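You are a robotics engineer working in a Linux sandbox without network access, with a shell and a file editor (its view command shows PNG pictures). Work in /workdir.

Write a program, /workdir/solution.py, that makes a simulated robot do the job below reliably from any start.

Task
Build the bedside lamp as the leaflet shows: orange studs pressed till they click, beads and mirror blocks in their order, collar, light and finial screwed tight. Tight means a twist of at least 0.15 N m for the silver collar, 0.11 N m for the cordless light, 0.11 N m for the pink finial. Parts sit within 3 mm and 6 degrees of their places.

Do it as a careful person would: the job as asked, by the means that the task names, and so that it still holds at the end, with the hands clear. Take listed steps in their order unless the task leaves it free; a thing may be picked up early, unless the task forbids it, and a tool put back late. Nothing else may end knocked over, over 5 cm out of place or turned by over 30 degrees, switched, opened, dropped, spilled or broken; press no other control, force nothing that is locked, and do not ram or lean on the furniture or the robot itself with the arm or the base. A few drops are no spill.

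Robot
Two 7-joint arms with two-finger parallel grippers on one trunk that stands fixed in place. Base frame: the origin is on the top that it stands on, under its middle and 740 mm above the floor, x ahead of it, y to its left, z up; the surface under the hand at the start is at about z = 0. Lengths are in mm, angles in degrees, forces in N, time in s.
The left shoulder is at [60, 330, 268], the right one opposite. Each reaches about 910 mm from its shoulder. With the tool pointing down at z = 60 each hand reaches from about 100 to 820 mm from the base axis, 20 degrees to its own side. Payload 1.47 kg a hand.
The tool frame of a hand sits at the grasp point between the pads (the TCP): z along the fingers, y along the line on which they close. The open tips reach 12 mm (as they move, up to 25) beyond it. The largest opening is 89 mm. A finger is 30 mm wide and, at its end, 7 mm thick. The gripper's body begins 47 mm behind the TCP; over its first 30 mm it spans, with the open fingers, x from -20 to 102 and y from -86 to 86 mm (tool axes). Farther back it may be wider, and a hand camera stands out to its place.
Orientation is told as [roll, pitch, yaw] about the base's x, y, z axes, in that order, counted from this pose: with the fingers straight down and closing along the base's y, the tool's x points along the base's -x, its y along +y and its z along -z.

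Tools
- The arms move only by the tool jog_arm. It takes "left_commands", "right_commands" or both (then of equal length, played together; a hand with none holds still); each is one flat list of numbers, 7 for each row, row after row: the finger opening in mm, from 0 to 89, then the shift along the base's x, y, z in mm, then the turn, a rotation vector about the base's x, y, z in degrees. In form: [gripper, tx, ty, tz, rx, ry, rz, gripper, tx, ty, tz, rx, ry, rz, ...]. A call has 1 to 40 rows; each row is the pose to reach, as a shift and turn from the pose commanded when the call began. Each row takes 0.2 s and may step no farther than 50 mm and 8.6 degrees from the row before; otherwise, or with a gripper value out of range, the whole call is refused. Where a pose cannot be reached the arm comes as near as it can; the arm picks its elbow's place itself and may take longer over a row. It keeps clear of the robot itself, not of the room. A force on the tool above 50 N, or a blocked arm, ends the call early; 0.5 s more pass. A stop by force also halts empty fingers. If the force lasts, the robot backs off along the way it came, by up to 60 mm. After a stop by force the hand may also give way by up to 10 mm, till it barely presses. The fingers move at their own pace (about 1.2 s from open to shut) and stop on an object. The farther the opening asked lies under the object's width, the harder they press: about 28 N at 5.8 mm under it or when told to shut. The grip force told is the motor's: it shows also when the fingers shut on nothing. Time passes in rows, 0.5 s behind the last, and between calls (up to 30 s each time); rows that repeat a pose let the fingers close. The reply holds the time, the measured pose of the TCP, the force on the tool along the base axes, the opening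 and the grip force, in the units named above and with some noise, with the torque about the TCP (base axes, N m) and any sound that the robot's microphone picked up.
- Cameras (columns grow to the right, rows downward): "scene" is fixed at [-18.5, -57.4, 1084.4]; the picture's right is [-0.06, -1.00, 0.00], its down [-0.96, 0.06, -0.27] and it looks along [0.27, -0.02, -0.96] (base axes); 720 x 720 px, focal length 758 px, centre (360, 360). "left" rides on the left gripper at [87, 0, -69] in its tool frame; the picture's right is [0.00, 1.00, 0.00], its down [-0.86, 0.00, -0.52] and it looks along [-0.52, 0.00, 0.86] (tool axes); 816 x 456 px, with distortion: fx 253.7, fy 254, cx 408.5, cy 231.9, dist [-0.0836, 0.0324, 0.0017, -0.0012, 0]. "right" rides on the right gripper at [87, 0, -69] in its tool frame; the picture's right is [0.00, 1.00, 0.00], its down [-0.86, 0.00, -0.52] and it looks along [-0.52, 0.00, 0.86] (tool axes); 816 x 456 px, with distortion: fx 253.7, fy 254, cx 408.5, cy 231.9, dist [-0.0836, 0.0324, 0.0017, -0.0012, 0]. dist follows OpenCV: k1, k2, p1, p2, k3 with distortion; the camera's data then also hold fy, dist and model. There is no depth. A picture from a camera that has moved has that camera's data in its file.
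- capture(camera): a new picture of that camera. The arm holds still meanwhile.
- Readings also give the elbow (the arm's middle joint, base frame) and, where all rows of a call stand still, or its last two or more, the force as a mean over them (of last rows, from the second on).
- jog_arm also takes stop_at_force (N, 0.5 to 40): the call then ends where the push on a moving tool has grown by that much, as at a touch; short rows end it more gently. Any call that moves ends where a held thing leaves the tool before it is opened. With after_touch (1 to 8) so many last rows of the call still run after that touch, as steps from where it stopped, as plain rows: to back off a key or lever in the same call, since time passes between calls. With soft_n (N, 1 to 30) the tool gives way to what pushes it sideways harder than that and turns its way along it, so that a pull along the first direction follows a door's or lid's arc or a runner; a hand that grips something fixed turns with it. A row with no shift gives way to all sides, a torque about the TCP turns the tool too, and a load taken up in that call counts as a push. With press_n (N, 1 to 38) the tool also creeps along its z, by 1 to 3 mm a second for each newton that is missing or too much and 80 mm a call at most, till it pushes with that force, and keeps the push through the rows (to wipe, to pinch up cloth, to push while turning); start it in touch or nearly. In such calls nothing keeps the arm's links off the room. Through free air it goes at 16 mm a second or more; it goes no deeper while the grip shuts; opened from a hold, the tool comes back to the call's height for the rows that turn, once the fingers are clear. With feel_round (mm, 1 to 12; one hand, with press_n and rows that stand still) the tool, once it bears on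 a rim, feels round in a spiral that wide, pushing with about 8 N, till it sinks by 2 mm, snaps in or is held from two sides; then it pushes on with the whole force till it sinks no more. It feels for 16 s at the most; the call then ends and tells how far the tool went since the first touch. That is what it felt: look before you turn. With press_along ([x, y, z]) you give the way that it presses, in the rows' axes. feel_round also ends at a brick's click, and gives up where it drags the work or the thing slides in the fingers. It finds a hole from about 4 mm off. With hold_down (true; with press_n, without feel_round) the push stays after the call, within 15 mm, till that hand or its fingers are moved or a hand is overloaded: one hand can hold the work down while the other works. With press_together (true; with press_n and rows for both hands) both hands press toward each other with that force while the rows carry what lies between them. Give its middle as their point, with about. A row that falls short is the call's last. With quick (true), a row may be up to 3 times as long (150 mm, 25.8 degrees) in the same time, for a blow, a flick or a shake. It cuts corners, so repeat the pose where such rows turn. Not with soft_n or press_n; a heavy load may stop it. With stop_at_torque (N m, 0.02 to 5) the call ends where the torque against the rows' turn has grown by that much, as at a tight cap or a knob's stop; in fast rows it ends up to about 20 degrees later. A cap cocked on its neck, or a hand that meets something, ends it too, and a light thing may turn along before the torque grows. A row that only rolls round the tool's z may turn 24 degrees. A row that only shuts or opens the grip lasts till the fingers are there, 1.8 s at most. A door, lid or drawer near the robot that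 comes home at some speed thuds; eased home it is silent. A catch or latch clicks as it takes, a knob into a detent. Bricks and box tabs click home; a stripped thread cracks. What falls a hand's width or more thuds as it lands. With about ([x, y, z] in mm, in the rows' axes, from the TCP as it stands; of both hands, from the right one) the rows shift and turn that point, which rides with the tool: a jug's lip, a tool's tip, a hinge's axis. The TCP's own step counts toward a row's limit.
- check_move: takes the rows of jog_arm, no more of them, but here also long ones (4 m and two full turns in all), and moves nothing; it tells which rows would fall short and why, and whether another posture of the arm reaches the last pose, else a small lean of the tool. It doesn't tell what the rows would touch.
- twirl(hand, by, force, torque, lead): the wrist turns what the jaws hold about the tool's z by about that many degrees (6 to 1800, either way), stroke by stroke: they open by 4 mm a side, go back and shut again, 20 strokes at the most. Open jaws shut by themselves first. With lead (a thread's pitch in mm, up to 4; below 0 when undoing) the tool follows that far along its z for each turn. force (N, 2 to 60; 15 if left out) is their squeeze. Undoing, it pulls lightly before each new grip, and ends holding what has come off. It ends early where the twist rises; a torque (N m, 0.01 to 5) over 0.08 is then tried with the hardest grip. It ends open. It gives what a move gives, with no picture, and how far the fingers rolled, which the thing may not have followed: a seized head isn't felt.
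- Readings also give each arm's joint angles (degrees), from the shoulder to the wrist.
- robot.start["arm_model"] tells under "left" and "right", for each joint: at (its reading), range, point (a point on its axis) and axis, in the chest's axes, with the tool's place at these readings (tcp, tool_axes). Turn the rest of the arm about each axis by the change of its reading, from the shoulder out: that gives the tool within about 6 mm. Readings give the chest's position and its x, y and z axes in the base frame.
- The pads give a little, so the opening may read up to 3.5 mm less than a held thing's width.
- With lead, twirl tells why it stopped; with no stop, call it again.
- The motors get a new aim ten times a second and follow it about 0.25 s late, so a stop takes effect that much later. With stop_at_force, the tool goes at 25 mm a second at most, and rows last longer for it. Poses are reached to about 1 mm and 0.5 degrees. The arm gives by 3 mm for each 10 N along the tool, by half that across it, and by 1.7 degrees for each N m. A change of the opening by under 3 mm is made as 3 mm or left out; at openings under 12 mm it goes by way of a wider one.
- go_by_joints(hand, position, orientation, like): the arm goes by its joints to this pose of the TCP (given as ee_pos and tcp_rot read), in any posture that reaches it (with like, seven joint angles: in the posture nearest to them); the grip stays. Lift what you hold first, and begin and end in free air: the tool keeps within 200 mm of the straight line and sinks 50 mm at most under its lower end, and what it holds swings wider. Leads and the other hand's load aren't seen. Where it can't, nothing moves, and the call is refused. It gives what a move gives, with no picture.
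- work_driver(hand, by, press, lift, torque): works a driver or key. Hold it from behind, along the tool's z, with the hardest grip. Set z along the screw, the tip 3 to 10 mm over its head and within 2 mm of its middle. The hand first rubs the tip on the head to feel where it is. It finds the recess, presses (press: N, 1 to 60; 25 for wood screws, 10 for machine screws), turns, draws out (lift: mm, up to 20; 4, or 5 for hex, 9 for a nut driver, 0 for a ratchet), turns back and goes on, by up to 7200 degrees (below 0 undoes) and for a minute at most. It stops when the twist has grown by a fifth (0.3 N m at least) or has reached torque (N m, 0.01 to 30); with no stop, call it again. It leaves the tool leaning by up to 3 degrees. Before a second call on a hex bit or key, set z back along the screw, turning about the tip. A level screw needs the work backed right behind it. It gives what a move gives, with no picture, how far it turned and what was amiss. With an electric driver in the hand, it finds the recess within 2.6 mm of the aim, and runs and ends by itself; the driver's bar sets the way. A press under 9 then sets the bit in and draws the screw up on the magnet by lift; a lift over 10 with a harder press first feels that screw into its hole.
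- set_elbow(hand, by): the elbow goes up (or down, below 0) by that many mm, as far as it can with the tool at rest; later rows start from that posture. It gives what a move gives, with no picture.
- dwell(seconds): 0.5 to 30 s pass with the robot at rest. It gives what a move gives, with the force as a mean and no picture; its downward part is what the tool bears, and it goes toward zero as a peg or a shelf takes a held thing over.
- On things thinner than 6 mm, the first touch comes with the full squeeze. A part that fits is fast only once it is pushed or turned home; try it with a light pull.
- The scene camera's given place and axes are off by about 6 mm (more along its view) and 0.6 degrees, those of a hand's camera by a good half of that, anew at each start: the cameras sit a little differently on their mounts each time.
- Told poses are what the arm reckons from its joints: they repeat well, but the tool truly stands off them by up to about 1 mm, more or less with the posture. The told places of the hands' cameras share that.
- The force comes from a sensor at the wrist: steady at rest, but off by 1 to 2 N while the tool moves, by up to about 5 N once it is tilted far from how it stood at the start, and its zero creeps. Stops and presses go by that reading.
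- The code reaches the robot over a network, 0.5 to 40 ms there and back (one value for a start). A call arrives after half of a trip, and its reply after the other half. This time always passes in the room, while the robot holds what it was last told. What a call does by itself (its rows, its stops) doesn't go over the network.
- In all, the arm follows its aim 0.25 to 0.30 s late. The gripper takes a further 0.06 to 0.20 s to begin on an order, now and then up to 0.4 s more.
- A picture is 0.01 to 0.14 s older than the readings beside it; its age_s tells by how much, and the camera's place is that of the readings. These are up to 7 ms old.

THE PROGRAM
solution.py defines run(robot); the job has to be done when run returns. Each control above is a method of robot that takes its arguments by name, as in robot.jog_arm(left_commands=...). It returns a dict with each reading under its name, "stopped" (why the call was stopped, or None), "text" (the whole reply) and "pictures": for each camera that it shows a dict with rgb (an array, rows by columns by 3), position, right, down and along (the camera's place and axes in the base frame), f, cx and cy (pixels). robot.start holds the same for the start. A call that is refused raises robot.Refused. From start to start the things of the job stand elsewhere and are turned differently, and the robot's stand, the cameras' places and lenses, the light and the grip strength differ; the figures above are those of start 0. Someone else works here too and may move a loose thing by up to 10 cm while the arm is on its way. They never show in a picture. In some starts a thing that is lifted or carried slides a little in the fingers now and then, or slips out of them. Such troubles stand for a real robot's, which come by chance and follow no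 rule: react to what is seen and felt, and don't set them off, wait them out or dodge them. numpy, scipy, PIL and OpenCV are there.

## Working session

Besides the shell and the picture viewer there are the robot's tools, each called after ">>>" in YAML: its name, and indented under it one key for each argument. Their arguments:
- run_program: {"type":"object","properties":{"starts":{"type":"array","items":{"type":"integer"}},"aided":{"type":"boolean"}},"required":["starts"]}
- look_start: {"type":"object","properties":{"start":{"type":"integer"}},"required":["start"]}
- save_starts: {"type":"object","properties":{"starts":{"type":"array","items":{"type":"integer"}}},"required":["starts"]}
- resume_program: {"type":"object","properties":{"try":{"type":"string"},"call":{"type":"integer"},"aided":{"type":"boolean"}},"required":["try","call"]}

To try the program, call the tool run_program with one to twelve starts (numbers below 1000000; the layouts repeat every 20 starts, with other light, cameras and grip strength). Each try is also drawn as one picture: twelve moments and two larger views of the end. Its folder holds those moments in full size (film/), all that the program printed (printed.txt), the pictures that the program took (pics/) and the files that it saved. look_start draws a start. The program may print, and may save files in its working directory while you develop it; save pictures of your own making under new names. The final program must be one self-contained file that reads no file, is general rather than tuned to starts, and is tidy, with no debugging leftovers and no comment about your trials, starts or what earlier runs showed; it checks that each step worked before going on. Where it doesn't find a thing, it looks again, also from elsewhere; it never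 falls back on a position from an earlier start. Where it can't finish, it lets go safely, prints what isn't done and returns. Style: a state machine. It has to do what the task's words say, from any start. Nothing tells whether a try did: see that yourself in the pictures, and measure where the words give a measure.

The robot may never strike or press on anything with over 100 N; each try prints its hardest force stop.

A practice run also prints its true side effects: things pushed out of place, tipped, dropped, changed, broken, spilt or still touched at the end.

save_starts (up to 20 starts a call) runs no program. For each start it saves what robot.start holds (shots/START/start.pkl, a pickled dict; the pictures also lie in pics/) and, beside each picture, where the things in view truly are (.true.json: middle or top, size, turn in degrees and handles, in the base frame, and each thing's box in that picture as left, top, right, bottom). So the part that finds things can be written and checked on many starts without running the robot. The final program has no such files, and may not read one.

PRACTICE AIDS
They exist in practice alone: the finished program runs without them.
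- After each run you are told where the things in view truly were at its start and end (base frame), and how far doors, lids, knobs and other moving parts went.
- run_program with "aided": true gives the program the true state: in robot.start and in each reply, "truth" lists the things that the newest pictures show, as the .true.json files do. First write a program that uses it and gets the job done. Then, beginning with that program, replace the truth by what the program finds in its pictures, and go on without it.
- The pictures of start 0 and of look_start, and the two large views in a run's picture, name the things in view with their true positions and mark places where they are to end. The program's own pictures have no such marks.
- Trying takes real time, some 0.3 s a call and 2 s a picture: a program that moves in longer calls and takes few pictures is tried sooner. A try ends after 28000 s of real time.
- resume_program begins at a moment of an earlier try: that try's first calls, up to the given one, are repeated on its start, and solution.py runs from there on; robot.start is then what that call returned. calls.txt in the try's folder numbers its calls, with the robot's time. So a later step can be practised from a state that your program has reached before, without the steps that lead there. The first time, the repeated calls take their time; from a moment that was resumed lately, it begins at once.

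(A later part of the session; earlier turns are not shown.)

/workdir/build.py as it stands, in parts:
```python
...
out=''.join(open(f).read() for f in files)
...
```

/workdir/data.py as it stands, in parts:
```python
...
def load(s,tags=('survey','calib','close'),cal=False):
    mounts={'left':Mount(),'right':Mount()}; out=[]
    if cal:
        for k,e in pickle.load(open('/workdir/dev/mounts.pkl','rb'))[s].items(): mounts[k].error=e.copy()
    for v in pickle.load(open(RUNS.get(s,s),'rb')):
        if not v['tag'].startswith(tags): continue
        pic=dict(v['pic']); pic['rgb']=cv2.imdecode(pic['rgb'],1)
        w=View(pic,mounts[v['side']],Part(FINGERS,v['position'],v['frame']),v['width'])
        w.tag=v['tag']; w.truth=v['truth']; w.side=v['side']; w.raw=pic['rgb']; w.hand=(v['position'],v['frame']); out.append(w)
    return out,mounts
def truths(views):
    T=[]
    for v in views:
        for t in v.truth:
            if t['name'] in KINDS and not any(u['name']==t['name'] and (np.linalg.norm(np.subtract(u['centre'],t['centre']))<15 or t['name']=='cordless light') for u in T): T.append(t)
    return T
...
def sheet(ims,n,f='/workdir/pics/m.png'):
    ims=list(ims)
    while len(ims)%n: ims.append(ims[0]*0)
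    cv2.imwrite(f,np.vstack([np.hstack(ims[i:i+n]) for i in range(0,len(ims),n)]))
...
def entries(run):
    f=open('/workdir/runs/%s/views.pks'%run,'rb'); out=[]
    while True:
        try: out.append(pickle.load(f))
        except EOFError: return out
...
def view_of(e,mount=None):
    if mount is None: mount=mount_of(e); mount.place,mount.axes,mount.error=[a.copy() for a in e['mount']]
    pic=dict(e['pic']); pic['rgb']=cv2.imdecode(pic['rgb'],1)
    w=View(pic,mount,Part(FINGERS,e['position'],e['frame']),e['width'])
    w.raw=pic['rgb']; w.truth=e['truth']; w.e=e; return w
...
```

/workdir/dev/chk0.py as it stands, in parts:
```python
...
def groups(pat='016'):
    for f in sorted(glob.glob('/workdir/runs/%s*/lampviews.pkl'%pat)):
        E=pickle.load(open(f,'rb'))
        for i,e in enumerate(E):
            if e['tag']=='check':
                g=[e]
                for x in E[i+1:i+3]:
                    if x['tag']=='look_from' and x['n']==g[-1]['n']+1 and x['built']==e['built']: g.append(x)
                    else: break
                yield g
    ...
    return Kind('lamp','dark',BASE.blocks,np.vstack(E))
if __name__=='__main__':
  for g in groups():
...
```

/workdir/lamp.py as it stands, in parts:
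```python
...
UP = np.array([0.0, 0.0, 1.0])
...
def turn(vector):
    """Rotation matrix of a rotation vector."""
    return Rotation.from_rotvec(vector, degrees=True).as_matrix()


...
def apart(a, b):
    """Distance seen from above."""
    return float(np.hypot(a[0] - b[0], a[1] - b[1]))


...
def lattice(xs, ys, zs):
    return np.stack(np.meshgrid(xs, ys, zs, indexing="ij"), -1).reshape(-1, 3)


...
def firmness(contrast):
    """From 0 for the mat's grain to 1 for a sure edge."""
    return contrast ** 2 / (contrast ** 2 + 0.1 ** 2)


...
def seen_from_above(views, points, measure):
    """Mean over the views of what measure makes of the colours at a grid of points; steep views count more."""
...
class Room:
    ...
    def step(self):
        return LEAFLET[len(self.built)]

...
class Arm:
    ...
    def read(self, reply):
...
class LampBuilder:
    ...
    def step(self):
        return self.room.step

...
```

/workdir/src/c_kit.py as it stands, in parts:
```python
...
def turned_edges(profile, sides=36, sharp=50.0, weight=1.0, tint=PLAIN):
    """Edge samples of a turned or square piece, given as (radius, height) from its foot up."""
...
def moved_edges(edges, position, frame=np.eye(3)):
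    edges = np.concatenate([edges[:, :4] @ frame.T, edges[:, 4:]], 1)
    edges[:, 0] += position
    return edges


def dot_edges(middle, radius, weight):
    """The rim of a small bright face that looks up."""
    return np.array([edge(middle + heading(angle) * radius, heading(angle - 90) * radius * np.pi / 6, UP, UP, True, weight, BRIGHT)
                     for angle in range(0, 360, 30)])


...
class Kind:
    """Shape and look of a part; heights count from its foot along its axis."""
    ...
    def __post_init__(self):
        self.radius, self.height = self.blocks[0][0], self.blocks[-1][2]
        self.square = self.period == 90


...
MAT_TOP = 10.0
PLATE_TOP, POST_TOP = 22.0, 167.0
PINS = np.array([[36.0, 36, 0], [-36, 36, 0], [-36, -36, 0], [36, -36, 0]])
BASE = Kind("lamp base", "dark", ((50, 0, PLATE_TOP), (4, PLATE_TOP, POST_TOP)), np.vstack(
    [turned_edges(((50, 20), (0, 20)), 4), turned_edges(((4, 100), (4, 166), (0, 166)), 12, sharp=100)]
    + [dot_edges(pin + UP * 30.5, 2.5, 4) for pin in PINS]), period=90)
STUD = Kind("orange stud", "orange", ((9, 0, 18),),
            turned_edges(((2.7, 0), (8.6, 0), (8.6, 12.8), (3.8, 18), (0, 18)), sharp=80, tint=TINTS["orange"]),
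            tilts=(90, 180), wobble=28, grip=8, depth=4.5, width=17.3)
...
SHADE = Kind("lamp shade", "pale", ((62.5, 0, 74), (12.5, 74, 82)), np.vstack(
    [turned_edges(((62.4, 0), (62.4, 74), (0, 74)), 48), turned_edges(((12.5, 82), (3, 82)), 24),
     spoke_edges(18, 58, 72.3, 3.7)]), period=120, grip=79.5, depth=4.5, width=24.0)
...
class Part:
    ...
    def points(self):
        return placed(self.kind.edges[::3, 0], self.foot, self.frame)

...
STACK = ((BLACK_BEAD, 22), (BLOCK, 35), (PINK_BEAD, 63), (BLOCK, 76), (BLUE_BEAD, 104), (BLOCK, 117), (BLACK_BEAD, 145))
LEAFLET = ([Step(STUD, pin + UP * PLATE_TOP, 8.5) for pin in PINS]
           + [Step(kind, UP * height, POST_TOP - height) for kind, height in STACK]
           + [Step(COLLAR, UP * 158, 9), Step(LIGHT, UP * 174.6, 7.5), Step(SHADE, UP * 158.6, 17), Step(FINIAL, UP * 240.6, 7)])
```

```bash
cd /workdir; for r in 016_start27 016_start38; do echo == $r; grep -A14 "STATE press_stud" runs/$r/trace.txt | grep -v "^--" | cut -c1-210 | head -64; done
```

```text
== 016_start27
STATE press_stud 0 sb 0 t 572 139
      . r jog_a {'stop_at_force': 5} [388.  128.2  61.4] [   0    0 -141] F [ 0 -3  1] w 16.8    
    left 1.2
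      . r jog_a {'press_n': 14} [388.1 128.3  60.9] [   0    0 -141] F [-3 -8 14] w 16.8    
      . r jog_a {'press_n': 20} [388.3 128.1  59.9] [   0    0 -141] F [ -5 -11  19] w 16.8   snap 
STATE let_go 0 sb 0 t 608 146
      . r jog_a  [388.3 128.   59.9] [   0    0 -141] F [0 0 0] w 30.8    
STATE check 0 sb 0 t 614 148
      . r jog_a  [387.3 128.9 100.3] [   0    0 -141] F [0 0 0] w 30.8    
    lamp #24 lamp base [377.9  78.2  10. ] tilt 0 yaw 33 score 0.68 [ 0.3 -0.2  0. ] err [-0.1  0.2  0.5] true tilt 0 yaw -56.0 [10.0, 177.0]
    check #24 orange stud [387.7 128.1  34.3] tilt 0 yaw 34 score 0.32 high 2.3 askew 0.0 err [-0.3  0.1  2.3] true tilt 0 yaw 18.0 [32.0, 50.0]
STATE choose 1 sb 0 t 619 149
STATE examine 1 sb 0 t 619 149
      . r jog_a  [387.2 128.7 232.2] [   0    0 -141] F [0 0 0] w 30.8    
      . r go_by  [ 485.1 -295.7  351.7] [   1    0 -170] F [0 0 0] w 30.8 [  4 -10   1 107  -1  83  -4]   
STATE press_stud 1 sb 0 t 770 195
      . l jog_a {'stop_at_force': 5} [327.8  88.1  68.1] [  0   0 144] F [0 0 1] w 17.7  row 11 (left hand): the force on the tool changed by as much as was asked; the commanded pose now lies on the row's lin  
    left 7.4
      . l jog_a {'press_n': 34, 'feel_round': 3} [328.   87.5  57.7] [ -1   1 144] F [-1  0  1] w 17.7  row 5 (left hand): it sank and bears again, or is held from two sides; the commanded pose is now the measu
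    left -3.0
      . l jog_a {'press_n': 14} [328.1  87.5  57.6] [  0   1 144] F [-5  4 14] w 17.7    
      . l jog_a {'press_n': 20} [328.2  87.5  57.5] [  0   1 144] F [-7  7 22] w 17.7    
      . l jog_a {'press_n': 26} [328.3  87.5  57.5] [  0   1 144] F [-8  8 24] w 17.7    
      . l jog_a {'press_n': 34} [328.4  87.4  57.5] [  0   0 144] F [-11  11  34] w 17.7    
    left -3.2
      . l jog_a {'stop_at_force': 10} [328.4  87.3  57.5] [  0   1 144] F [-7  7 22] w 17.7    
      . l jog_a  [328.4  87.3  57.5] [  0   1 144] F [-7  7 21] w 17.7    
    pull -21.1 rose 0.0
STATE let_go 1 sb 0 t 887 218
      . l jog_a  [328.3  87.4  57.4] [  0   0 144] F [0 0 0] w 30.8   snap 
STATE press_stud 1 sb 1 t 932 230
      . l jog_a {'stop_at_force': 5} [329.   87.2  61.2] [   0    0 -165] F [0 2 1] w 17.2    
    left 0.8
      . l jog_a {'press_n': 14} [329.   87.1  61.2] [   0    0 -165] F [-2  4 13] w 17.2    
      . l jog_a {'press_n': 20} [329.1  87.1  61. ] [   0    0 -165] F [-4  6 18] w 17.2    
      . l jog_a {'press_n': 26} [329.6  87.4  57.7] [   0    0 -165] F [-6  9 24] w 16.8    
      . l jog_a {'press_n': 34} [329.7  87.2  57.5] [   0    0 -165] F [-10  11  33] w 16.3    
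    left -2.9
      . l jog_a {'stop_at_force': 10} [329.8  87.1  57.5] [   0    0 -165] F [-6  9 22] w 16.3   pop 
      . l jog_a  [329.8  87.   57.5] [   0    0 -165] F [-6  6 21] w 16.3    
    pull -20.5 rose 0.0
STATE let_go 1 sb 1 t 1025 242
      . l jog_a  [329.7  87.   58.5] [   0    0 -165] F [0 0 1] w 30.8    
STATE check 1 sb 1 t 1044 244
      . l jog_a  [328.6  86.5  98.9] [   0    0 -165] F [0 0 0] w 30.8    
STATE press_stud 1 sb 2 t 1125 268
      . l jog_a {'stop_at_force': 5} [329.6  87.2  63.2] [   0    0 -150] F [0 0 1] w 17.7  row 3 (left hand): the force on the tool changed by as much as was asked; the commanded pose now lies on the row's lin
    left 2.9
      . l jog_a {'press_n': 14} [329.7  87.1  62.9] [   0    0 -150] F [-4  4 14] w 17.7    
      . l jog_a {'press_n': 20} [329.8  87.1  63. ] [   0    0 -150] F [-6  6 21] w 17.7    
      . l jog_a {'press_n': 26} [330.   87.3  59. ] [   0    0 -150] F [-7  7 22] w 17.2   snap 
STATE let_go 1 sb 2 t 1155 274
      . l jog_a  [329.9  87.5  58.9] [   0    0 -150] F [ 0 -1  1] w 31.5    
STATE check 1 sb 2 t 1161 276
      . l jog_a  [329.2  87.4 100.4] [   0    0 -150] F [0 0 1] w 31.5    
    lamp #38 lamp base [379.9  78.1  10. ] tilt 0 yaw 34 score 0.38 [0.1 0.1 0. ] err [0.9 1.1 0.5] true tilt 0 yaw -56.0 [10.0, 177.0]
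    check #38 orange stud [329.9  87.5  34.3] tilt 0 yaw 34 score 0.54 high 2.3 askew 0.0 err [0.9 0.5 2.3] true tilt 0 yaw -136.0 [32.0, 50.0]
STATE choose 2 sb 0 t 1166 277
STATE examine 2 sb 0 t 1166 277
      . l jog_a  [329.5  87.8 232.8] [   0    0 -150] F [0 0 0] w 31.5    
STATE press_stud 2 sb 0 t 1289 316
      . r jog_a {'stop_at_force': 5} [369.7  26.9  61.6] [   0    0 -125] F [0 1 1] w 17.7  row 15 (right hand): the force on the tool changed by as much as was asked; the commanded pose now lies on the row's l
    left 1.4
      . r jog_a {'press_n': 14} [369.9  27.5  61.4] [   0    0 -125] F [-4 -4 14] w 17.7    
== 016_start38
STATE press_stud 0 sb 0 t 569 143
      . l jog_a {'stop_at_force': 5} [384.5 -52.1  69.5] [ 0  0 79] F [0 0 0] w 18.0  row 11 (left hand): the force on the tool changed by as much as was asked; the commanded pose now lies on the row's lin  
    left 9.0
      . l jog_a {'press_n': 34, 'feel_round': 3} [385.2 -49.9  58.6] [ 0  1 79] F [ 0 -1 -1] w 18.0  row 5 (left hand): it sank and bears again, or is held from two sides; the commanded pose is now the measured
    left -1.9
STATE let_go 0 sb 0 t 602 152
      . l jog_a  [385.1 -49.8  59.5] [ 0  1 79] F [0 0 0] w 30.7    
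STATE check 0 sb 0 t 606 152
      . l jog_a  [385.1 -49.4 109.6] [ 0  1 79] F [0 0 0] w 30.7    
    lamp #24 lamp base [354.6 -92.1  10. ] tilt 0 yaw 8 score 0.47 [-0.3  0.2  0. ] err [ 0.6 -0.1  0.5] true tilt 0 yaw 9.0 [10.0, 177.0]
    check #24 orange stud [384.6 -51.   33.4] tilt 0 yaw 8 score 0.56 high 1.4 askew 0.0 err [ 0.6 -0.   1.4] true tilt 0 yaw 34.0 [32.0, 50.0]
STATE choose 1 sb 0 t 610 154
STATE examine 1 sb 0 t 610 154
      . l jog_a  [385.2 -50.  232.8] [ 0  1 79] F [0 0 0] w 30.7    
      . l go_by  [455.1 312.9 338.1] [  0   0 140] F [0 0 0] w 30.7 [  2 -16   0 116   0  80 -38]   
STATE press_stud 1 sb 0 t 746 196
      . l jog_a {'stop_at_force': 5} [313.8 -62.1  67.8] [  0   0 118] F [0 0 0] w 17.7  row 11 (left hand): the force on the tool changed by as much as was asked; the commanded pose now lies on the row's lin  
    left 7.3
      . l jog_a {'press_n': 34, 'feel_round': 3} [312.9 -61.4  58.2] [  0   2 118] F [1 0 0] w 17.1  row 5 (left hand): it sank and bears again, or is held from two sides; the commanded pose is now the measured
    left -2.3
STATE let_go 1 sb 0 t 804 208
      . l jog_a  [312.8 -61.3  58.2] [ -1   2 118] F [0 0 0] w 31.6    
STATE check 1 sb 0 t 809 209
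      . l jog_a  [313.2 -61.2 107.9] [ -1   2 118] F [0 0 0] w 31.6    
    lamp #31 lamp base [354.5 -92.2  10. ] tilt 0 yaw 8 score 0.48 [-0.1  0.1  0. ] err [ 0.5 -0.2  0.5] true tilt 0 yaw 9.0 [10.0, 177.0]
    check #31 orange stud [313.4 -62.1  33.7] tilt 0 yaw 8 score 0.64 high 1.7 askew 0.0 err [ 0.4 -0.1  1.7] true tilt 0 yaw -3.0 [32.0, 50.0]
STATE choose 2 sb 0 t 814 210
STATE examine 2 sb 0 t 814 210
      . l jog_a  [312.4 -61.5 233.3] [ -1   2 118] F [0 0 0] w 31.6    
      . l go_by  [437.3 290.5 331.5] [ -1   1 159] F [0 0 0] w 31.6 [  4 -20   2 120   0  79 -15]   
STATE press_stud 2 sb 0 t 983 267
      . l jog_a {'stop_at_force': 5} [ 324.  -134.    63.5] [   0    0 -152] F [0 0 0] w 17.7  row 13 (left hand): the force on the tool changed by as much as was asked; the commanded pose now lies on the row's
    left 3.2
      . l jog_a {'press_n': 14} [ 323.7 -134.1   61.3] [   0    0 -152] F [-5  6 13] w 17.7    
      . l jog_a {'press_n': 20} [ 323.8 -134.3   61.2] [   0    0 -152] F [-7  9 19] w 17.7    
      . l jog_a {'press_n': 26} [ 324.4 -134.6   58.1] [   0    0 -152] F [-9 12 26] w 17.7    
      . l jog_a {'press_n': 34} [ 324.5 -134.9   58. ] [   0    0 -152] F [-11  16  33] w 17.7    
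    left -2.3
      . l jog_a {'stop_at_force': 10} [ 324.7 -135.    58.1] [   0    0 -152] F [-8 11 23] w 17.7    
      . l jog_a  [ 324.7 -135.1   58.1] [   0    0 -152] F [-9 13 25] w 17.7    
    pull -25.2 rose 0.1
STATE let_go 2 sb 0 t 1084 280
      . l jog_a  [ 324.8 -134.9   58.1] [   0    0 -152] F [0 0 0] w 31.6    
STATE check 2 sb 0 t 1100 282
      . l jog_a  [ 325.1 -133.9   95.4] [   0    0 -152] F [0 0 0] w 31.6    
STATE press_stud 2 sb 1 t 1149 298
      . l jog_a {'stop_at_force': 5} [ 324.4 -134.1   61.7] [ 0  0 15] F [ 0 -1  0] w 16.4    
    left 1.2
      . l jog_a {'press_n': 14} [ 324.6 -135.    61.5] [ 0  0 15] F [-3  6 14] w 16.4    
      . l jog_a {'press_n': 20} [ 324.7 -135.1   61.5] [ 0  0 15] F [-5  9 20] w 16.4    
      . l jog_a {'press_n': 26} [ 324.8 -135.3   61.4] [ 0  0 15] F [-7 12 26] w 16.4    
      . l jog_a {'press_n': 34} [ 325.1 -134.4   58. ] [ 0  0 15] F [0 1 1] w 16.4  row 2 (left hand): the force on the tool passed its limit at 50 N (the readings are from after the stop); the commanded  
    left -2.5
      . l jog_a {'stop_at_force': 10} [ 325.4 -135.2   59.2] [ 0  0 15] F [0 1 1] w 16.4  row 3 (left hand): the force on the tool changed by as much as was asked; the commanded pose now lies on the row's line 
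      . l jog_a  [ 325.4 -135.2   59.2] [ 0  0 15] F [0 0 1] w 16.4    
    pull -1.0 rose 1.2
STATE let_go 2 sb 1 t 1202 307
      . l jog_a  [ 325.4 -135.2   59.1] [ 0  0 15] F [0 0 0] w 30.7    
STATE check 2 sb 1 t 1206 308
      . l jog_a  [ 325.2 -135.1  109.3] [ 0  0 15] F [0 0 0] w 30.7    
STATE press_stud 2 sb 2 t 1251 324
      . l jog_a {'stop_at_force': 5} [ 325.1 -135.1   61.5] [   0    0 -150] F [0 0 0] w 17.7  row 5 (left hand): the force on the tool changed by as much as was asked; the commanded pose now lies on the row's 
    left 0.5
      . l jog_a {'press_n': 14} [ 325.1 -135.4   61.3] [   0    0 -150] F [-4  7 14] w 17.7    
```

```bash
cd /workdir; for r in runs/016_start*; do if grep -q "STATE start_thread" $r/trace.txt; then echo == $r; grep -A12 "STATE start_thread" $r/trace.txt | grep -v "^--" | grep -v "STATE\|go_by\|lamp #" | sed -E 's/the force on the tool changed by as much.*/FORCE/; s/the commanded pose.*//; s/\((left|right) hand\)//' | cut -c1-200 | head -30; fi; done | head -120
```

```text
== runs/016_start34
      . r jog_a {'stop_at_force': 5} [423.5  99.2 199.9] [   0    0 -129] F [0 0 0] w 26.9  row 14 : FORCE
    left 3.3
      . r jog_a {'stop_at_force': 10} [423.8  99.9 205. ] [   0    0 -129] F [0 0 0] w 26.9    
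      . r jog_a  [423.8  99.7 204.9] [   0    0 -129] F [0 0 0] w 26.9    
    pull 0.0 rose 5.0
      . r jog_a {'stop_at_force': 5} [424.   99.7 204. ] [   0    0 -129] F [0 0 0] w 26.9  row 4 : FORCE
      . r jog_a  [423.9  99.8 204.9] [   0    0 -129] F [0 0 0] w 41.3    
      . r jog_a {'stop_at_force': 8} [422.1  98.9 204.7] [   0    0 -129] F [0 0 0] w 41.3    
      . r twirl {'by': 720, 'force': 25, 'torque': 0.21, 'lead': np.float64(1.25)} [423.3  98.8 202.3] [   0    0 -129] F [0 0 0] w 41.3    
    rolled 720.0 6
      . r twirl {'by': 720, 'force': 25, 'torque': 0.21, 'lead': np.float64(1.25)} [423.1  98.  201. ] [  0   0 -87] F [0 0 0] w 40.8  the twist at the wrist rose to the torque asked for  
      . l jog_a {'stop_at_force': 5} [427.2  97.7 245.7] [  0   0 149] F [1 1 0] w 41.3  row 11 : FORCE
    left 7.2
      . l jog_a {'stop_at_force': 10} [427.1  97.9 251.1] [  0   0 149] F [ 0  1 -1] w 41.3    
      . l jog_a  [427.   97.9 250.9] [  0   0 149] F [ 0  1 -1] w 41.3    
    pull 0.3 rose 5.2
      . l jog_a {'press_n': 8, 'feel_round': 3} [423.9  98.5 242.5] [  0   1 148] F [ 4 -1  8] w 41.3    [' [-3.5, 1.0, -3.2]']
    left 4.0
      . l jog_a {'stop_at_force': 10} [422.5  99.1 242.8] [  0   1 148] F [ 5 -2  0] w 41.3    
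      . l jog_a  [422.4  99.1 242.8] [  0   1 148] F [ 5 -2  0] w 41.3    
    pull -0.6 rose 0.3
      . l jog_a {'stop_at_force': 5} [423.9  98.3 242.4] [  0   1 148] F [ 3 -2  2] w 41.3  row 5 : FORCE
```

```bash
cd /workdir; awk '/STATE carry 11/{f=1} f' runs/016_start34/trace.txt | sed -E 's/the force on the tool changed by as much.*/FORCE/; s/the commanded pose.*//; s/\((left|right) hand\)//' | grep -v "STATE choose" | cut -c1-190 | head -90; for r in 015_start0 015_start7 015_start11; do echo == $r; grep -A10 "STATE screw" runs/$r/trace.txt | grep -v "^--" | sed -E 's/the force on the tool changed by as much.*/FORCE/; s/the commanded pose.*//; s/\((left|right) hand\)//' | cut -c1-170 | head -24; done
```

```text
STATE carry 11 sb 0 t 2928 771
      . r go_by  [423.8 100.5 235.4] [   0    0 -129] F [0 0 0] w 26.9 [49 18  0 92  0 70 -1]   
    in hand #113 silver collar score 0.33 -> 0.36 seen [-0.2 -0.1] true [ 1.   0.5 -0.2] tilt (0, 0)
    lamp #113 lamp base [422.6  98.5  10. ] tilt 0 yaw 65 score 0.42 [-0.8 -0.9  0. ] err [-1.4 -0.5  0.5] true tilt 0 yaw 156.0 [10.0, 177.0]
      . r jog_a {'stop_at_force': 8} [423.1  98.8 213.4] [   0    0 -129] F [0 0 0] w 26.9    
STATE start_thread 11 sb 0 t 2941 775
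      . r jog_a {'stop_at_force': 5} [423.5  99.2 199.9] [   0    0 -129] F [0 0 0] w 26.9  row 14 : FORCE
    left 3.3
      . r jog_a {'stop_at_force': 10} [423.8  99.9 205. ] [   0    0 -129] F [0 0 0] w 26.9    
      . r jog_a  [423.8  99.7 204.9] [   0    0 -129] F [0 0 0] w 26.9    
    pull 0.0 rose 5.0
      . r jog_a {'stop_at_force': 5} [424.   99.7 204. ] [   0    0 -129] F [0 0 0] w 26.9  row 4 : FORCE
STATE screw 11 sb 0 t 2985 782
      . r jog_a  [423.9  99.8 204.9] [   0    0 -129] F [0 0 0] w 41.3    
      . r jog_a {'stop_at_force': 8} [422.1  98.9 204.7] [   0    0 -129] F [0 0 0] w 41.3    
      . r twirl {'by': 720, 'force': 25, 'torque': 0.21, 'lead': np.float64(1.25)} [423.3  98.8 202.3] [   0    0 -129] F [0 0 0] w 41.3    
    rolled 720.0 6
      . r twirl {'by': 720, 'force': 25, 'torque': 0.21, 'lead': np.float64(1.25)} [423.1  98.  201. ] [  0   0 -87] F [0 0 0] w 40.8  the twist at the wrist rose to the torque asked for  
    rolled 367.0 5
      . r jog_a  [423.1  98.  201. ] [  0   0 -87] F [0 0 0] w 40.8    
STATE check 11 sb 0 t 3486 875
      . r jog_a  [423.   98.3 247.7] [  0   1 -87] F [0 0 0] w 40.8    
    lamp #114 lamp base [423.2  97.7  10. ] tilt 0 yaw 69 score 0.41 [ 0.6 -0.8 -0. ] err [ 0.2 -0.3  0.5] true tilt 0 yaw 159.0 [10.0, 177.0]
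      . r go_by  [ 484.7 -311.3  351.7] [   4   -4 -144] F [0 0 0] w 40.8 [ -9 -10  13 107  -4  84 -32]   
      . r go_by  [ 251.1 -519.5  400.5] [  0   0 160] F [0 0 0] w 40.8 [-46 -38   0 121   0  97 -25]   
      . l go_by  [422.5  97.8 277. ] [  0   0 140] F [1 0 0] w 45.6 [ 33  -9   0 118   0  70  -7]   
      . l jog_a  [422.8  99.4 278.1] [  0   0 140] F [1 0 0] w 88.3    
    check #115 silver collar [423.2  97.7 166.6] tilt 0 yaw 69 score 0.37 high -1.4 askew 0.0 err [ 0.2 -0.3 -1.4] true tilt 0 yaw 140.0 [168.0, 192.0]
STATE examine 12 sb 0 t 3505 884
      . l go_by  [483.7 -20.4 246.8] [  0   0 140] F [1 1 0] w 88.3 [37 15  4 95 -1 70  0]   
      . l jog_a  [483.8 -19.5 160.8] [  0   0 140] F [1 1 0] w 88.3    
      . l jog_a  [483.7 -20.6 247.9] [  0   0 140] F [1 0 0] w 88.3    
      . l go_by  [483.8 -20.3 247.3] [0 0 0] F [1 0 0] w 88.3 [  35   15    5   95   -1   70 -139]   
      . l jog_a  [483.4 -19.5 130.4] [0 0 0] F [0 0 0] w 88.3    
    examine #117 cordless light [475.9   7.1  30.9] tilt 90 yaw 117 score 0.48 [(90, 179), (90, 177), (90, 73), (0, -75)] err [0.4 0.6 1.9] true tilt 90 yaw -179.0 [2.0, 57.0]
STATE pick 12 sb 0 t 3523 893
      . l jog_a  [483.1 -19.8 247.6] [0 0 0] F [1 0 0] w 88.3    
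      . l go_by  [477.1 -34.3 249.9] [  0 -10  91] F [0 0 0] w 88.3 [ 45  22  -1  84  -7  81 -44]   
   grip [-0.  -0.   8.9] [ 1.  -0.  -0.2] opening 53.5 cost 16.8
      . l jog_a  [475.8 -34.5  84.4] [  0 -10  91] F [1 0 0] w 53.5    
    hover #118 cordless light [476.1   6.5  30.9] tilt 90 yaw 117 score 0.43 [ 0.2 -0.7  0. ] err [ 0.6 -0.   1.9] true tilt 90 yaw -179.0 [2.0, 57.0]
      . l jog_a {'stop_at_force': 10} [476.6 -35.3  40.5] [  0 -10  91] F [0 0 1] w 53.5    
      . l jog_a  [478.8 -34.9  42.2] [  0 -10  91] F [2 0 3] w 38.4    
      . l jog_a  [476.4 -35.2 251.9] [  0 -10  91] F [ 0  0 -1] w 38.4    
STATE set_down 12 sb 0 t 3552 908
      . l go_by  [329.6 230.2 391.8] [   0    0 -180] F [ 0  0 -1] w 38.4 [ 20 -35   0 121   0  94  20]   
      . l go_by  [441.  449.8 264.1] [ 1 80 91] F [4 0 0] w 38.4 [ -50   24    4  104   49  116 -141]   
      . l jog_a  [441.3 448.4  81.8] [-2 80 89] F [3 0 0] w 38.4    
    in hand #119 cordless light score 0.43 -> 0.35 seen [0.4 0.2] true [0.5 0.4 2.1] tilt (0, 1)
      . l jog_a {'stop_at_force': 4} [440.5 449.6  55.8] [ 2 80 92] F [4 1 0] w 38.4    
      . l jog_a  [440.5 449.6  55.9] [ 0 80 91] F [3 1 1] w 53.5    
   set down [441. 438.  37.] tilt 0
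      . l jog_a  [440.3 450.  263.1] [ 1 80 91] F [3 1 0] w 53.5    
STATE examine 12 sb 0 t 3608 930
      . l go_by  [440.1 438.6 306.6] [   0    0 -160] F [1 0 0] w 53.5 [-16 -16   0 120   0  76   4]   
      . l go_by  [440.8 438.4 247.3] [   0    0 -160] F [1 0 0] w 53.5 [-16 -15   0 129   0  66   4]   
      . l jog_a  [440.2 438.  166.6] [   0    0 -160] F [0 0 0] w 88.8    
      . l jog_a  [440.4 438.3 247.2] [   0    0 -160] F [1 0 0] w 88.8    
      . l go_by  [440.9 438.8 246.9] [ 0  0 60] F [1 0 0] w 88.8 [ -14  -15   -2  129    0   66 -136]   
      . l jog_a  [440.  438.1 136.9] [ 0  0 60] F [1 0 0] w 88.8    
    examine #121 cordless light [440.9 436.7  10. ] tilt 0 yaw 1 score 0.49 [(0, 227), (90, -71), (90, -72), (90, -73)] err [-0.1  0.7 -0.5] true tilt 0 yaw 113.0 [10.0, 83.0]
STATE pick 12 sb 0 t 3628 942
      . l jog_a  [439.8 438.4 248.1] [ 0  0 60] F [0 0 0] w 88.8    
      . l go_by  [440.6 436.8 246.8] [   0    0 -165] F [0 0 0] w 88.8 [-15 -15  -1 129   0  66  -1]   
   grip [ 0.   0.  13.9] [ 0.  0. -1.] opening 53.5 cost 1.3
      . l jog_a  [441.4 436.9 109.4] [   0    0 -165] F [1 0 0] w 53.5    
    hover #122 cordless light [441.3 436.7  10. ] tilt 0 yaw 1 score 0.51 [ 0.4 -0.   0. ] err [ 0.3  0.7 -0.5] true tilt 0 yaw 113.0 [10.0, 83.0]
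      . l jog_a {'stop_at_force': 10} [441.2 436.9  63.7] [   0    0 -165] F [1 0 0] w 53.5    
      . l jog_a  [441.3 436.9  63.9] [   0    0 -165] F [1 0 0] w 41.3    
    in hand #123 cordless light score 0.51 -> 0.38 seen [0.1 0.1] true [-0.2 -0.1 -0.5] tilt (0, 0)
      . l jog_a  [441.  436.2 275.6] [   0    0 -165] F [ 0  0 -1] w 41.3    
STATE carry 12 sb 0 t 3659 957
      . l go_by  [423.7  97.7 276.3] [  0   0 149] F [ 1  0 -1] w 41.3 [ 31  -9   1 118   0  70   1]   
    in hand #124 cordless light score 0.38 -> 0.22 seen [ 0.3 -0.1] true [-0.7 -0.  -0.1] tilt (0, 0)
    lamp #124 lamp base [426.7  97.3  10. ] tilt 0 yaw 69 score 0.29 [ 3.5 -0.3  0. ] err [ 3.7 -0.7  0.5] true tilt 0 yaw 159.0 [10.0, 177.0]
      . l jog_a {'stop_at_force': 8} [426.7  97.8 253.9] [  0   0 149] F [ 1  0 -1] w 41.3    
STATE start_thread 12 sb 0 t 3669 961
      . l jog_a {'stop_at_force': 5} [427.2  97.7 245.7] [  0   0 149] F [1 1 0] w 41.3  row 11 : FORCE
    left 7.2
      . l jog_a {'stop_at_force': 10} [427.1  97.9 251.1] [  0   0 149] F [ 0  1 -1] w 41.3    
      . l jog_a  [427.   97.9 250.9] [  0   0 149] F [ 0  1 -1] w 41.3    
    pull 0.3 rose 5.2
      . l jog_a {'press_n': 8, 'feel_round': 3} [423.9  98.5 242.5] [  0   1 148] F [ 4 -1  8] w 41.3    [' [-3.5, 1.0, -3.2]']
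    left 4.0
      . l jog_a {'stop_at_force': 10} [422.5  99.1 242.8] [  0   1 148] F [ 5 -2  0] w 41.3    
      . l jog_a  [422.4  99.1 242.8] [  0   1 148] F [ 5 -2  0] w 41.3    
    pull -0.6 rose 0.3
      . l jog_a {'stop_at_force': 5} [423.9  98.3 242.4] [  0   1 148] F [ 3 -2  2] w 41.3  row 5 : FORCE
STATE screw 12 sb 0 t 3821 988
      . l jog_a  [421.9  99.4 240.7] [  0   0 148] F [1 0 0] w 53.3    
== 015_start0
== 015_start7
STATE screw 11 setbacks 0 t 2495
    in hand #91 silver collar score 0.20 -> 0.63 seen off [-1.1  0.9 -0.8] axis x 2.2 true off [-0.5  0.1  0.2] tilt 1
      . l twirl {'by': 720, 'force': 25, 'torque': 0.21, 'lead': 1.25} [377.4  77.7 197.5] [ -1   1 143] F [ 1  0 -1] w 41.1   
    , 0.0, 160.1] | right_contact_force: [0.2, 0.2, 0.3] | right_mean force: [0.08, 0.26, 0.21] | right_moment: [-0.05, 0.05, -0.01] | right_grip_width: 88.7 | right_gras
      . l twirl {'by': 720, 'force': 25, 'torque': 0.21, 'lead': 1.25} [376.5  78.3 195.6] [ -1   2 167] F [ 1  0 -1] w 41.1  the twist at the wrist rose to the torque as
    n force: [0.04, 0.2, 0.18] | right_moment: [-0.06, 0.06, -0.02] | right_grip_width: 88.7 | right_grasp_force: 0.1 | right_joint angles: [-45.5, -38.0, 0.2, 121.6, 0.2
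      . l jog_a  [376.5  78.3 195.5] [ -1   2 167] F [ 1  0 -1] w 41.1   
STATE check 11 setbacks 0 t 3211
      . l jog_a  [376.9  78.6 245.4] [ -1   2 167] F [ 1  0 -1] w 41.1   
    lamp #92 lamp base [376.5  78.4  10. ] tilt 0 yaw 34 score 0.43 [-0.5  0.2  0. ] err [-0.5  0.4  0.5] true tilt 0 yaw -56.0 [10.0, 177.0]
    check #92 silver collar [376.5  78.4 168.5] tilt 0 yaw 34 score 0.54 [0.  0.  0.5] err [-0.5  0.4  0.5] true tilt 0 yaw -126.0 [168.0, 192.0]
STATE screw 12 setbacks 0 t 3663
    in hand #101 cordless light score 0.14 -> 0.37 seen off [-0.3  1.1 -0.3] axis x 0.3 true off [ 0.4 -0.2  0.3] tilt 0
      . l twirl {'by': 720, 'force': 25, 'torque': 0.16, 'lead': 1.25} [377.8  78.2 239.7] [  0   0 139] F [ 1  0 -2] w 57.6   
    .1, 159.9] | right_contact_force: [-0.5, 0.1, 0.2] | right_mean force: [-0.55, 0.15, 0.21] | right_moment: [-0.04, -0.06, -0.02] | right_grip_width: 88.7 | right_gras
      . l twirl {'by': 720, 'force': 25, 'torque': 0.16, 'lead': 1.25} [377.6  78.5 238.4] [  0   0 141] F [ 0  0 -1] w 57.6  the twist at the wrist rose to the torque as
    force: [-0.49, 0.1, 0.17] | right_moment: [-0.04, -0.04, -0.02] | right_grip_width: 88.7 | right_grasp_force: 0.0 | right_joint angles: [-45.7, -38.0, 0.3, 121.5, 0.4
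      . l jog_a  [377.6  78.5 238.4] [  0   0 141] F [ 0  0 -1] w 53.6   
STATE check 12 setbacks 0 t 4053
      . l jog_a  [377.4  78.6 288.4] [  0   0 141] F [ 0  0 -1] w 53.6   
    lamp #102 lamp base [376.9  78.6  10. ] tilt 0 yaw 34 score 0.40 [0.4 0.4 0. ] err [-1.1  0.6  0.5] true tilt 0 yaw -56.0 [10.0, 177.0]
    check #102 cordless light [376.9  78.6 184.3] tilt 0 yaw 36 score 0.48 [0.  0.  0.3] err [-1.1  0.6 -0.2] true tilt 0 yaw 27.0 [185.0, 258.0]
== 015_start11
```

```bash
cd /workdir
cat dev/lamp0.py | head -40; cat build.py
```

```text
import sys; sys.path.insert(0,'/workdir')
from data import *
np.set_printoptions(precision=2,suppress=True,linewidth=200)
def cases(pat='016',tags=('carry',)):
    for f in sorted(glob.glob('/workdir/runs/%s*/lampviews.pkl'%pat)):
        for e in pickle.load(open(f,'rb')):
            t=[t for t in e['truth'] if t['name']=='lamp base']
            if e['tag'] in tags and t:
                v=view_of(e)
                if e['load'] and e['load'][0]!='lamp shade': v.cover(posed(e['load']).moved(e['position'],e['frame']).points())
                yaw=posed(e['base']).yaw; yaw+=wrap(t[0]['yaw']-yaw,90)
                yield e,v,np.array([*t[0]['centre'][:2],10.]),turn(UP*yaw)
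import sys,glob
final='final' in sys.argv
extra=[a for a in sys.argv[1:] if a.endswith('.py')]
files=sorted(glob.glob('/workdir/src/*.py'))
out=''.join(open(f).read() for f in files)
if final: out=''.join(l for l in out.splitlines(True) if not l.rstrip().endswith('# DEV')).rstrip()+'\n'
open('/workdir/lamp.py','w').write(out) if not final else None
for f in extra: out+='\n'+open(f).read()
if 'lib' not in sys.argv: open('/workdir/solution.py','w').write(out)
print(out.count('\n'),'lines')
```

```bash
cd /workdir; python3 - <<'EOF'
import re
p='src/c_kit.py'; s=open(p).read()
old=s[s.index('BASE = Kind("lamp base"'):s.index('STUD = Kind(')]
s=s.replace(old,'')
s=s.replace('self.square = self.period == 90','self.square, self.large = self.period in (90, 360), self.radius > 30')
s+='''

def lamp_shape(steps):
    """The lamp after so many steps, by the marks that show best: its plate, studs, bare pins and bare post."""
    edges = [turned_edges(((50, 20), (0, 20)), 4, weight=0.6)]
    edges += [moved_edges(STUD.edges, step.place) for step in LEAFLET[:steps] if step.kind is STUD]
    edges += [dot_edges(pin + UP * 30.5, 2.4, 4) for pin in PINS[steps:]]
    if steps < len(PINS) + len(STACK):
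        edges.append(turned_edges(((4, 140), (4, 166), (0, 166)), 12, sharp=100))
    return Kind("lamp base", "dark", ((50, 0, PLATE_TOP), (4, PLATE_TOP, POST_TOP)), np.vstack(edges),
                period=360 if 0 < steps < len(PINS) else 90)


LAMPS = [lamp_shape(steps) for steps in range(len(LEAFLET) + 1)]
'''
open(p,'w').write(s)
EOF
sed -i 's/^KINDS={.lamp base.:BASE,/BASE=LAMPS[0]\nKINDS={"lamp base":BASE,/' data.py
python3 build.py lib
cat > dev/big0.py <<'EOF'
import sys; sys.path.insert(0,'/workdir'); sys.path.insert(0,'/workdir/dev')
from data import *
def first(run):
    f=open('/workdir/runs/%s/views.pks'%run,'rb'); E=[]
    while True:
        e=pickle.load(f)
        if e['tag']!='look_from' or e['base'] or np.abs(e['mount'][2]).max()>0: break
        E.append(e)
    M={}
    while len(M)<2:
        M.setdefault(e['side'],e['mount'])
        try: e=pickle.load(f)
        except EOFError: break
    for e in E: e['mount']=M.get(e['side'],e['mount'])
    return [view_of(e) for e in E]
def edginess(colours,shown):
    shades=np.log(colours+0.2)
    return firmness(np.hypot(*np.gradient(shades,axis=(0,1))).max(-1))*cv2.erode(np.uint8(shown),np.ones((3,3)))
def rim_fit(edges,kind,cell):
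    r=kind.radius/cell; n=int(r*1.5)+3
    grid=lattice(np.arange(-n,n+1),np.arange(-n,n+1),[0]).reshape(2*n+1,-1,3)
    fits=[]
    for a in range(0,90 if kind.square else 1,5):
        off=np.linalg.norm((grid@turn(UP*a))[...,:2],np.inf if kind.square else 2,axis=-1)-r
        near,wide=np.exp(-(off/0.8)**2),np.exp(-(off/3)**2)
        fits.append(cv2.filter2D(edges,-1,near/near.sum()-0.8*wide/wide.sum(),borderType=cv2.BORDER_CONSTANT))
    return np.max(fits,0)
if __name__=='__main__':
  ims=[]
  for run in sys.argv[1:]:
    V=first(run); T=truths(V); out=[]
    for kind in (BASE,SHADE):
        t=[t for t in T if t['name']==kind.name][0]
        xs=np.arange(-60,560,3.); points=lattice(xs,np.arange(-690,690,3.),[MAT_TOP+kind.blocks[0][2]-(2 if kind is BASE else 0)]).reshape(len(xs),-1,3)
        e=np.float32(seen_from_above(V,points,edginess)); ev=rim_fit(e,kind,3)
        peaks=(ev==cv2.dilate(ev,np.ones((9,9)))); o=np.argsort(-ev[peaks])[:4]
        out.append(' '.join('%.2f(%d)'%(ev[peaks][i],apart(points[peaks][i],t['centre'])) for i in o))
        ims.append(np.uint8(np.clip(e*255,0,255))[::-1,::-1])
    print(run,' | '.join(out),flush=True)
  sheet(ims[:6],2)
EOF
export OMP_NUM_THREADS=1 OPENBLAS_NUM_THREADS=1; time python3 dev/big0.py 016_start{30,27,20,21,22,23,31,32,33,34,37,38}
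```

```text
1713 lines
016_start30 0.31(1) 0.21(315) 0.20(238) 0.20(359) | 0.30(1) 0.13(75) 0.12(118) 0.12(103)
016_start27 0.31(0) 0.17(200) 0.16(337) 0.16(172) | 0.36(0) 0.12(205) 0.12(73) 0.11(509)
016_start20 0.36(1) 0.18(197) 0.18(160) 0.17(108) | 0.34(2) 0.13(246) 0.11(51) 0.11(72)
016_start21 0.26(1) 0.22(182) 0.22(235) 0.21(141) | 0.33(1) 0.13(298) 0.13(317) 0.12(384)
016_start22 0.33(1) 0.16(346) 0.16(250) 0.16(197) | 0.31(1) 0.12(72) 0.11(119) 0.11(69)
016_start23 0.29(1) 0.15(394) 0.15(424) 0.15(75) | 0.33(1) 0.13(332) 0.12(353) 0.11(73)
016_start31 0.27(1) 0.17(188) 0.16(443) 0.16(219) | 0.34(1) 0.13(50) 0.12(236) 0.11(394)
016_start32 0.29(1) 0.21(22) 0.16(104) 0.15(575) | 0.33(2) 0.12(82) 0.12(46) 0.11(22)
016_start33 0.30(1) 0.17(236) 0.17(253) 0.15(215) | 0.33(1) 0.11(76) 0.11(120) 0.11(48)
016_start34 0.32(0) 0.18(49) 0.16(300) 0.16(125) | 0.33(1) 0.13(157) 0.13(71) 0.11(119)
016_start37 0.33(0) 0.20(18) 0.16(430) 0.15(102) | 0.34(1) 0.13(74) 0.12(441) 0.11(276)
016_start38 0.31(1) 0.17(407) 0.16(328) 0.16(316) | 0.34(2) 0.13(52) 0.11(76) 0.11(71)
real	0m17.160s
user	0m15.791s
sys	0m0.643s
```

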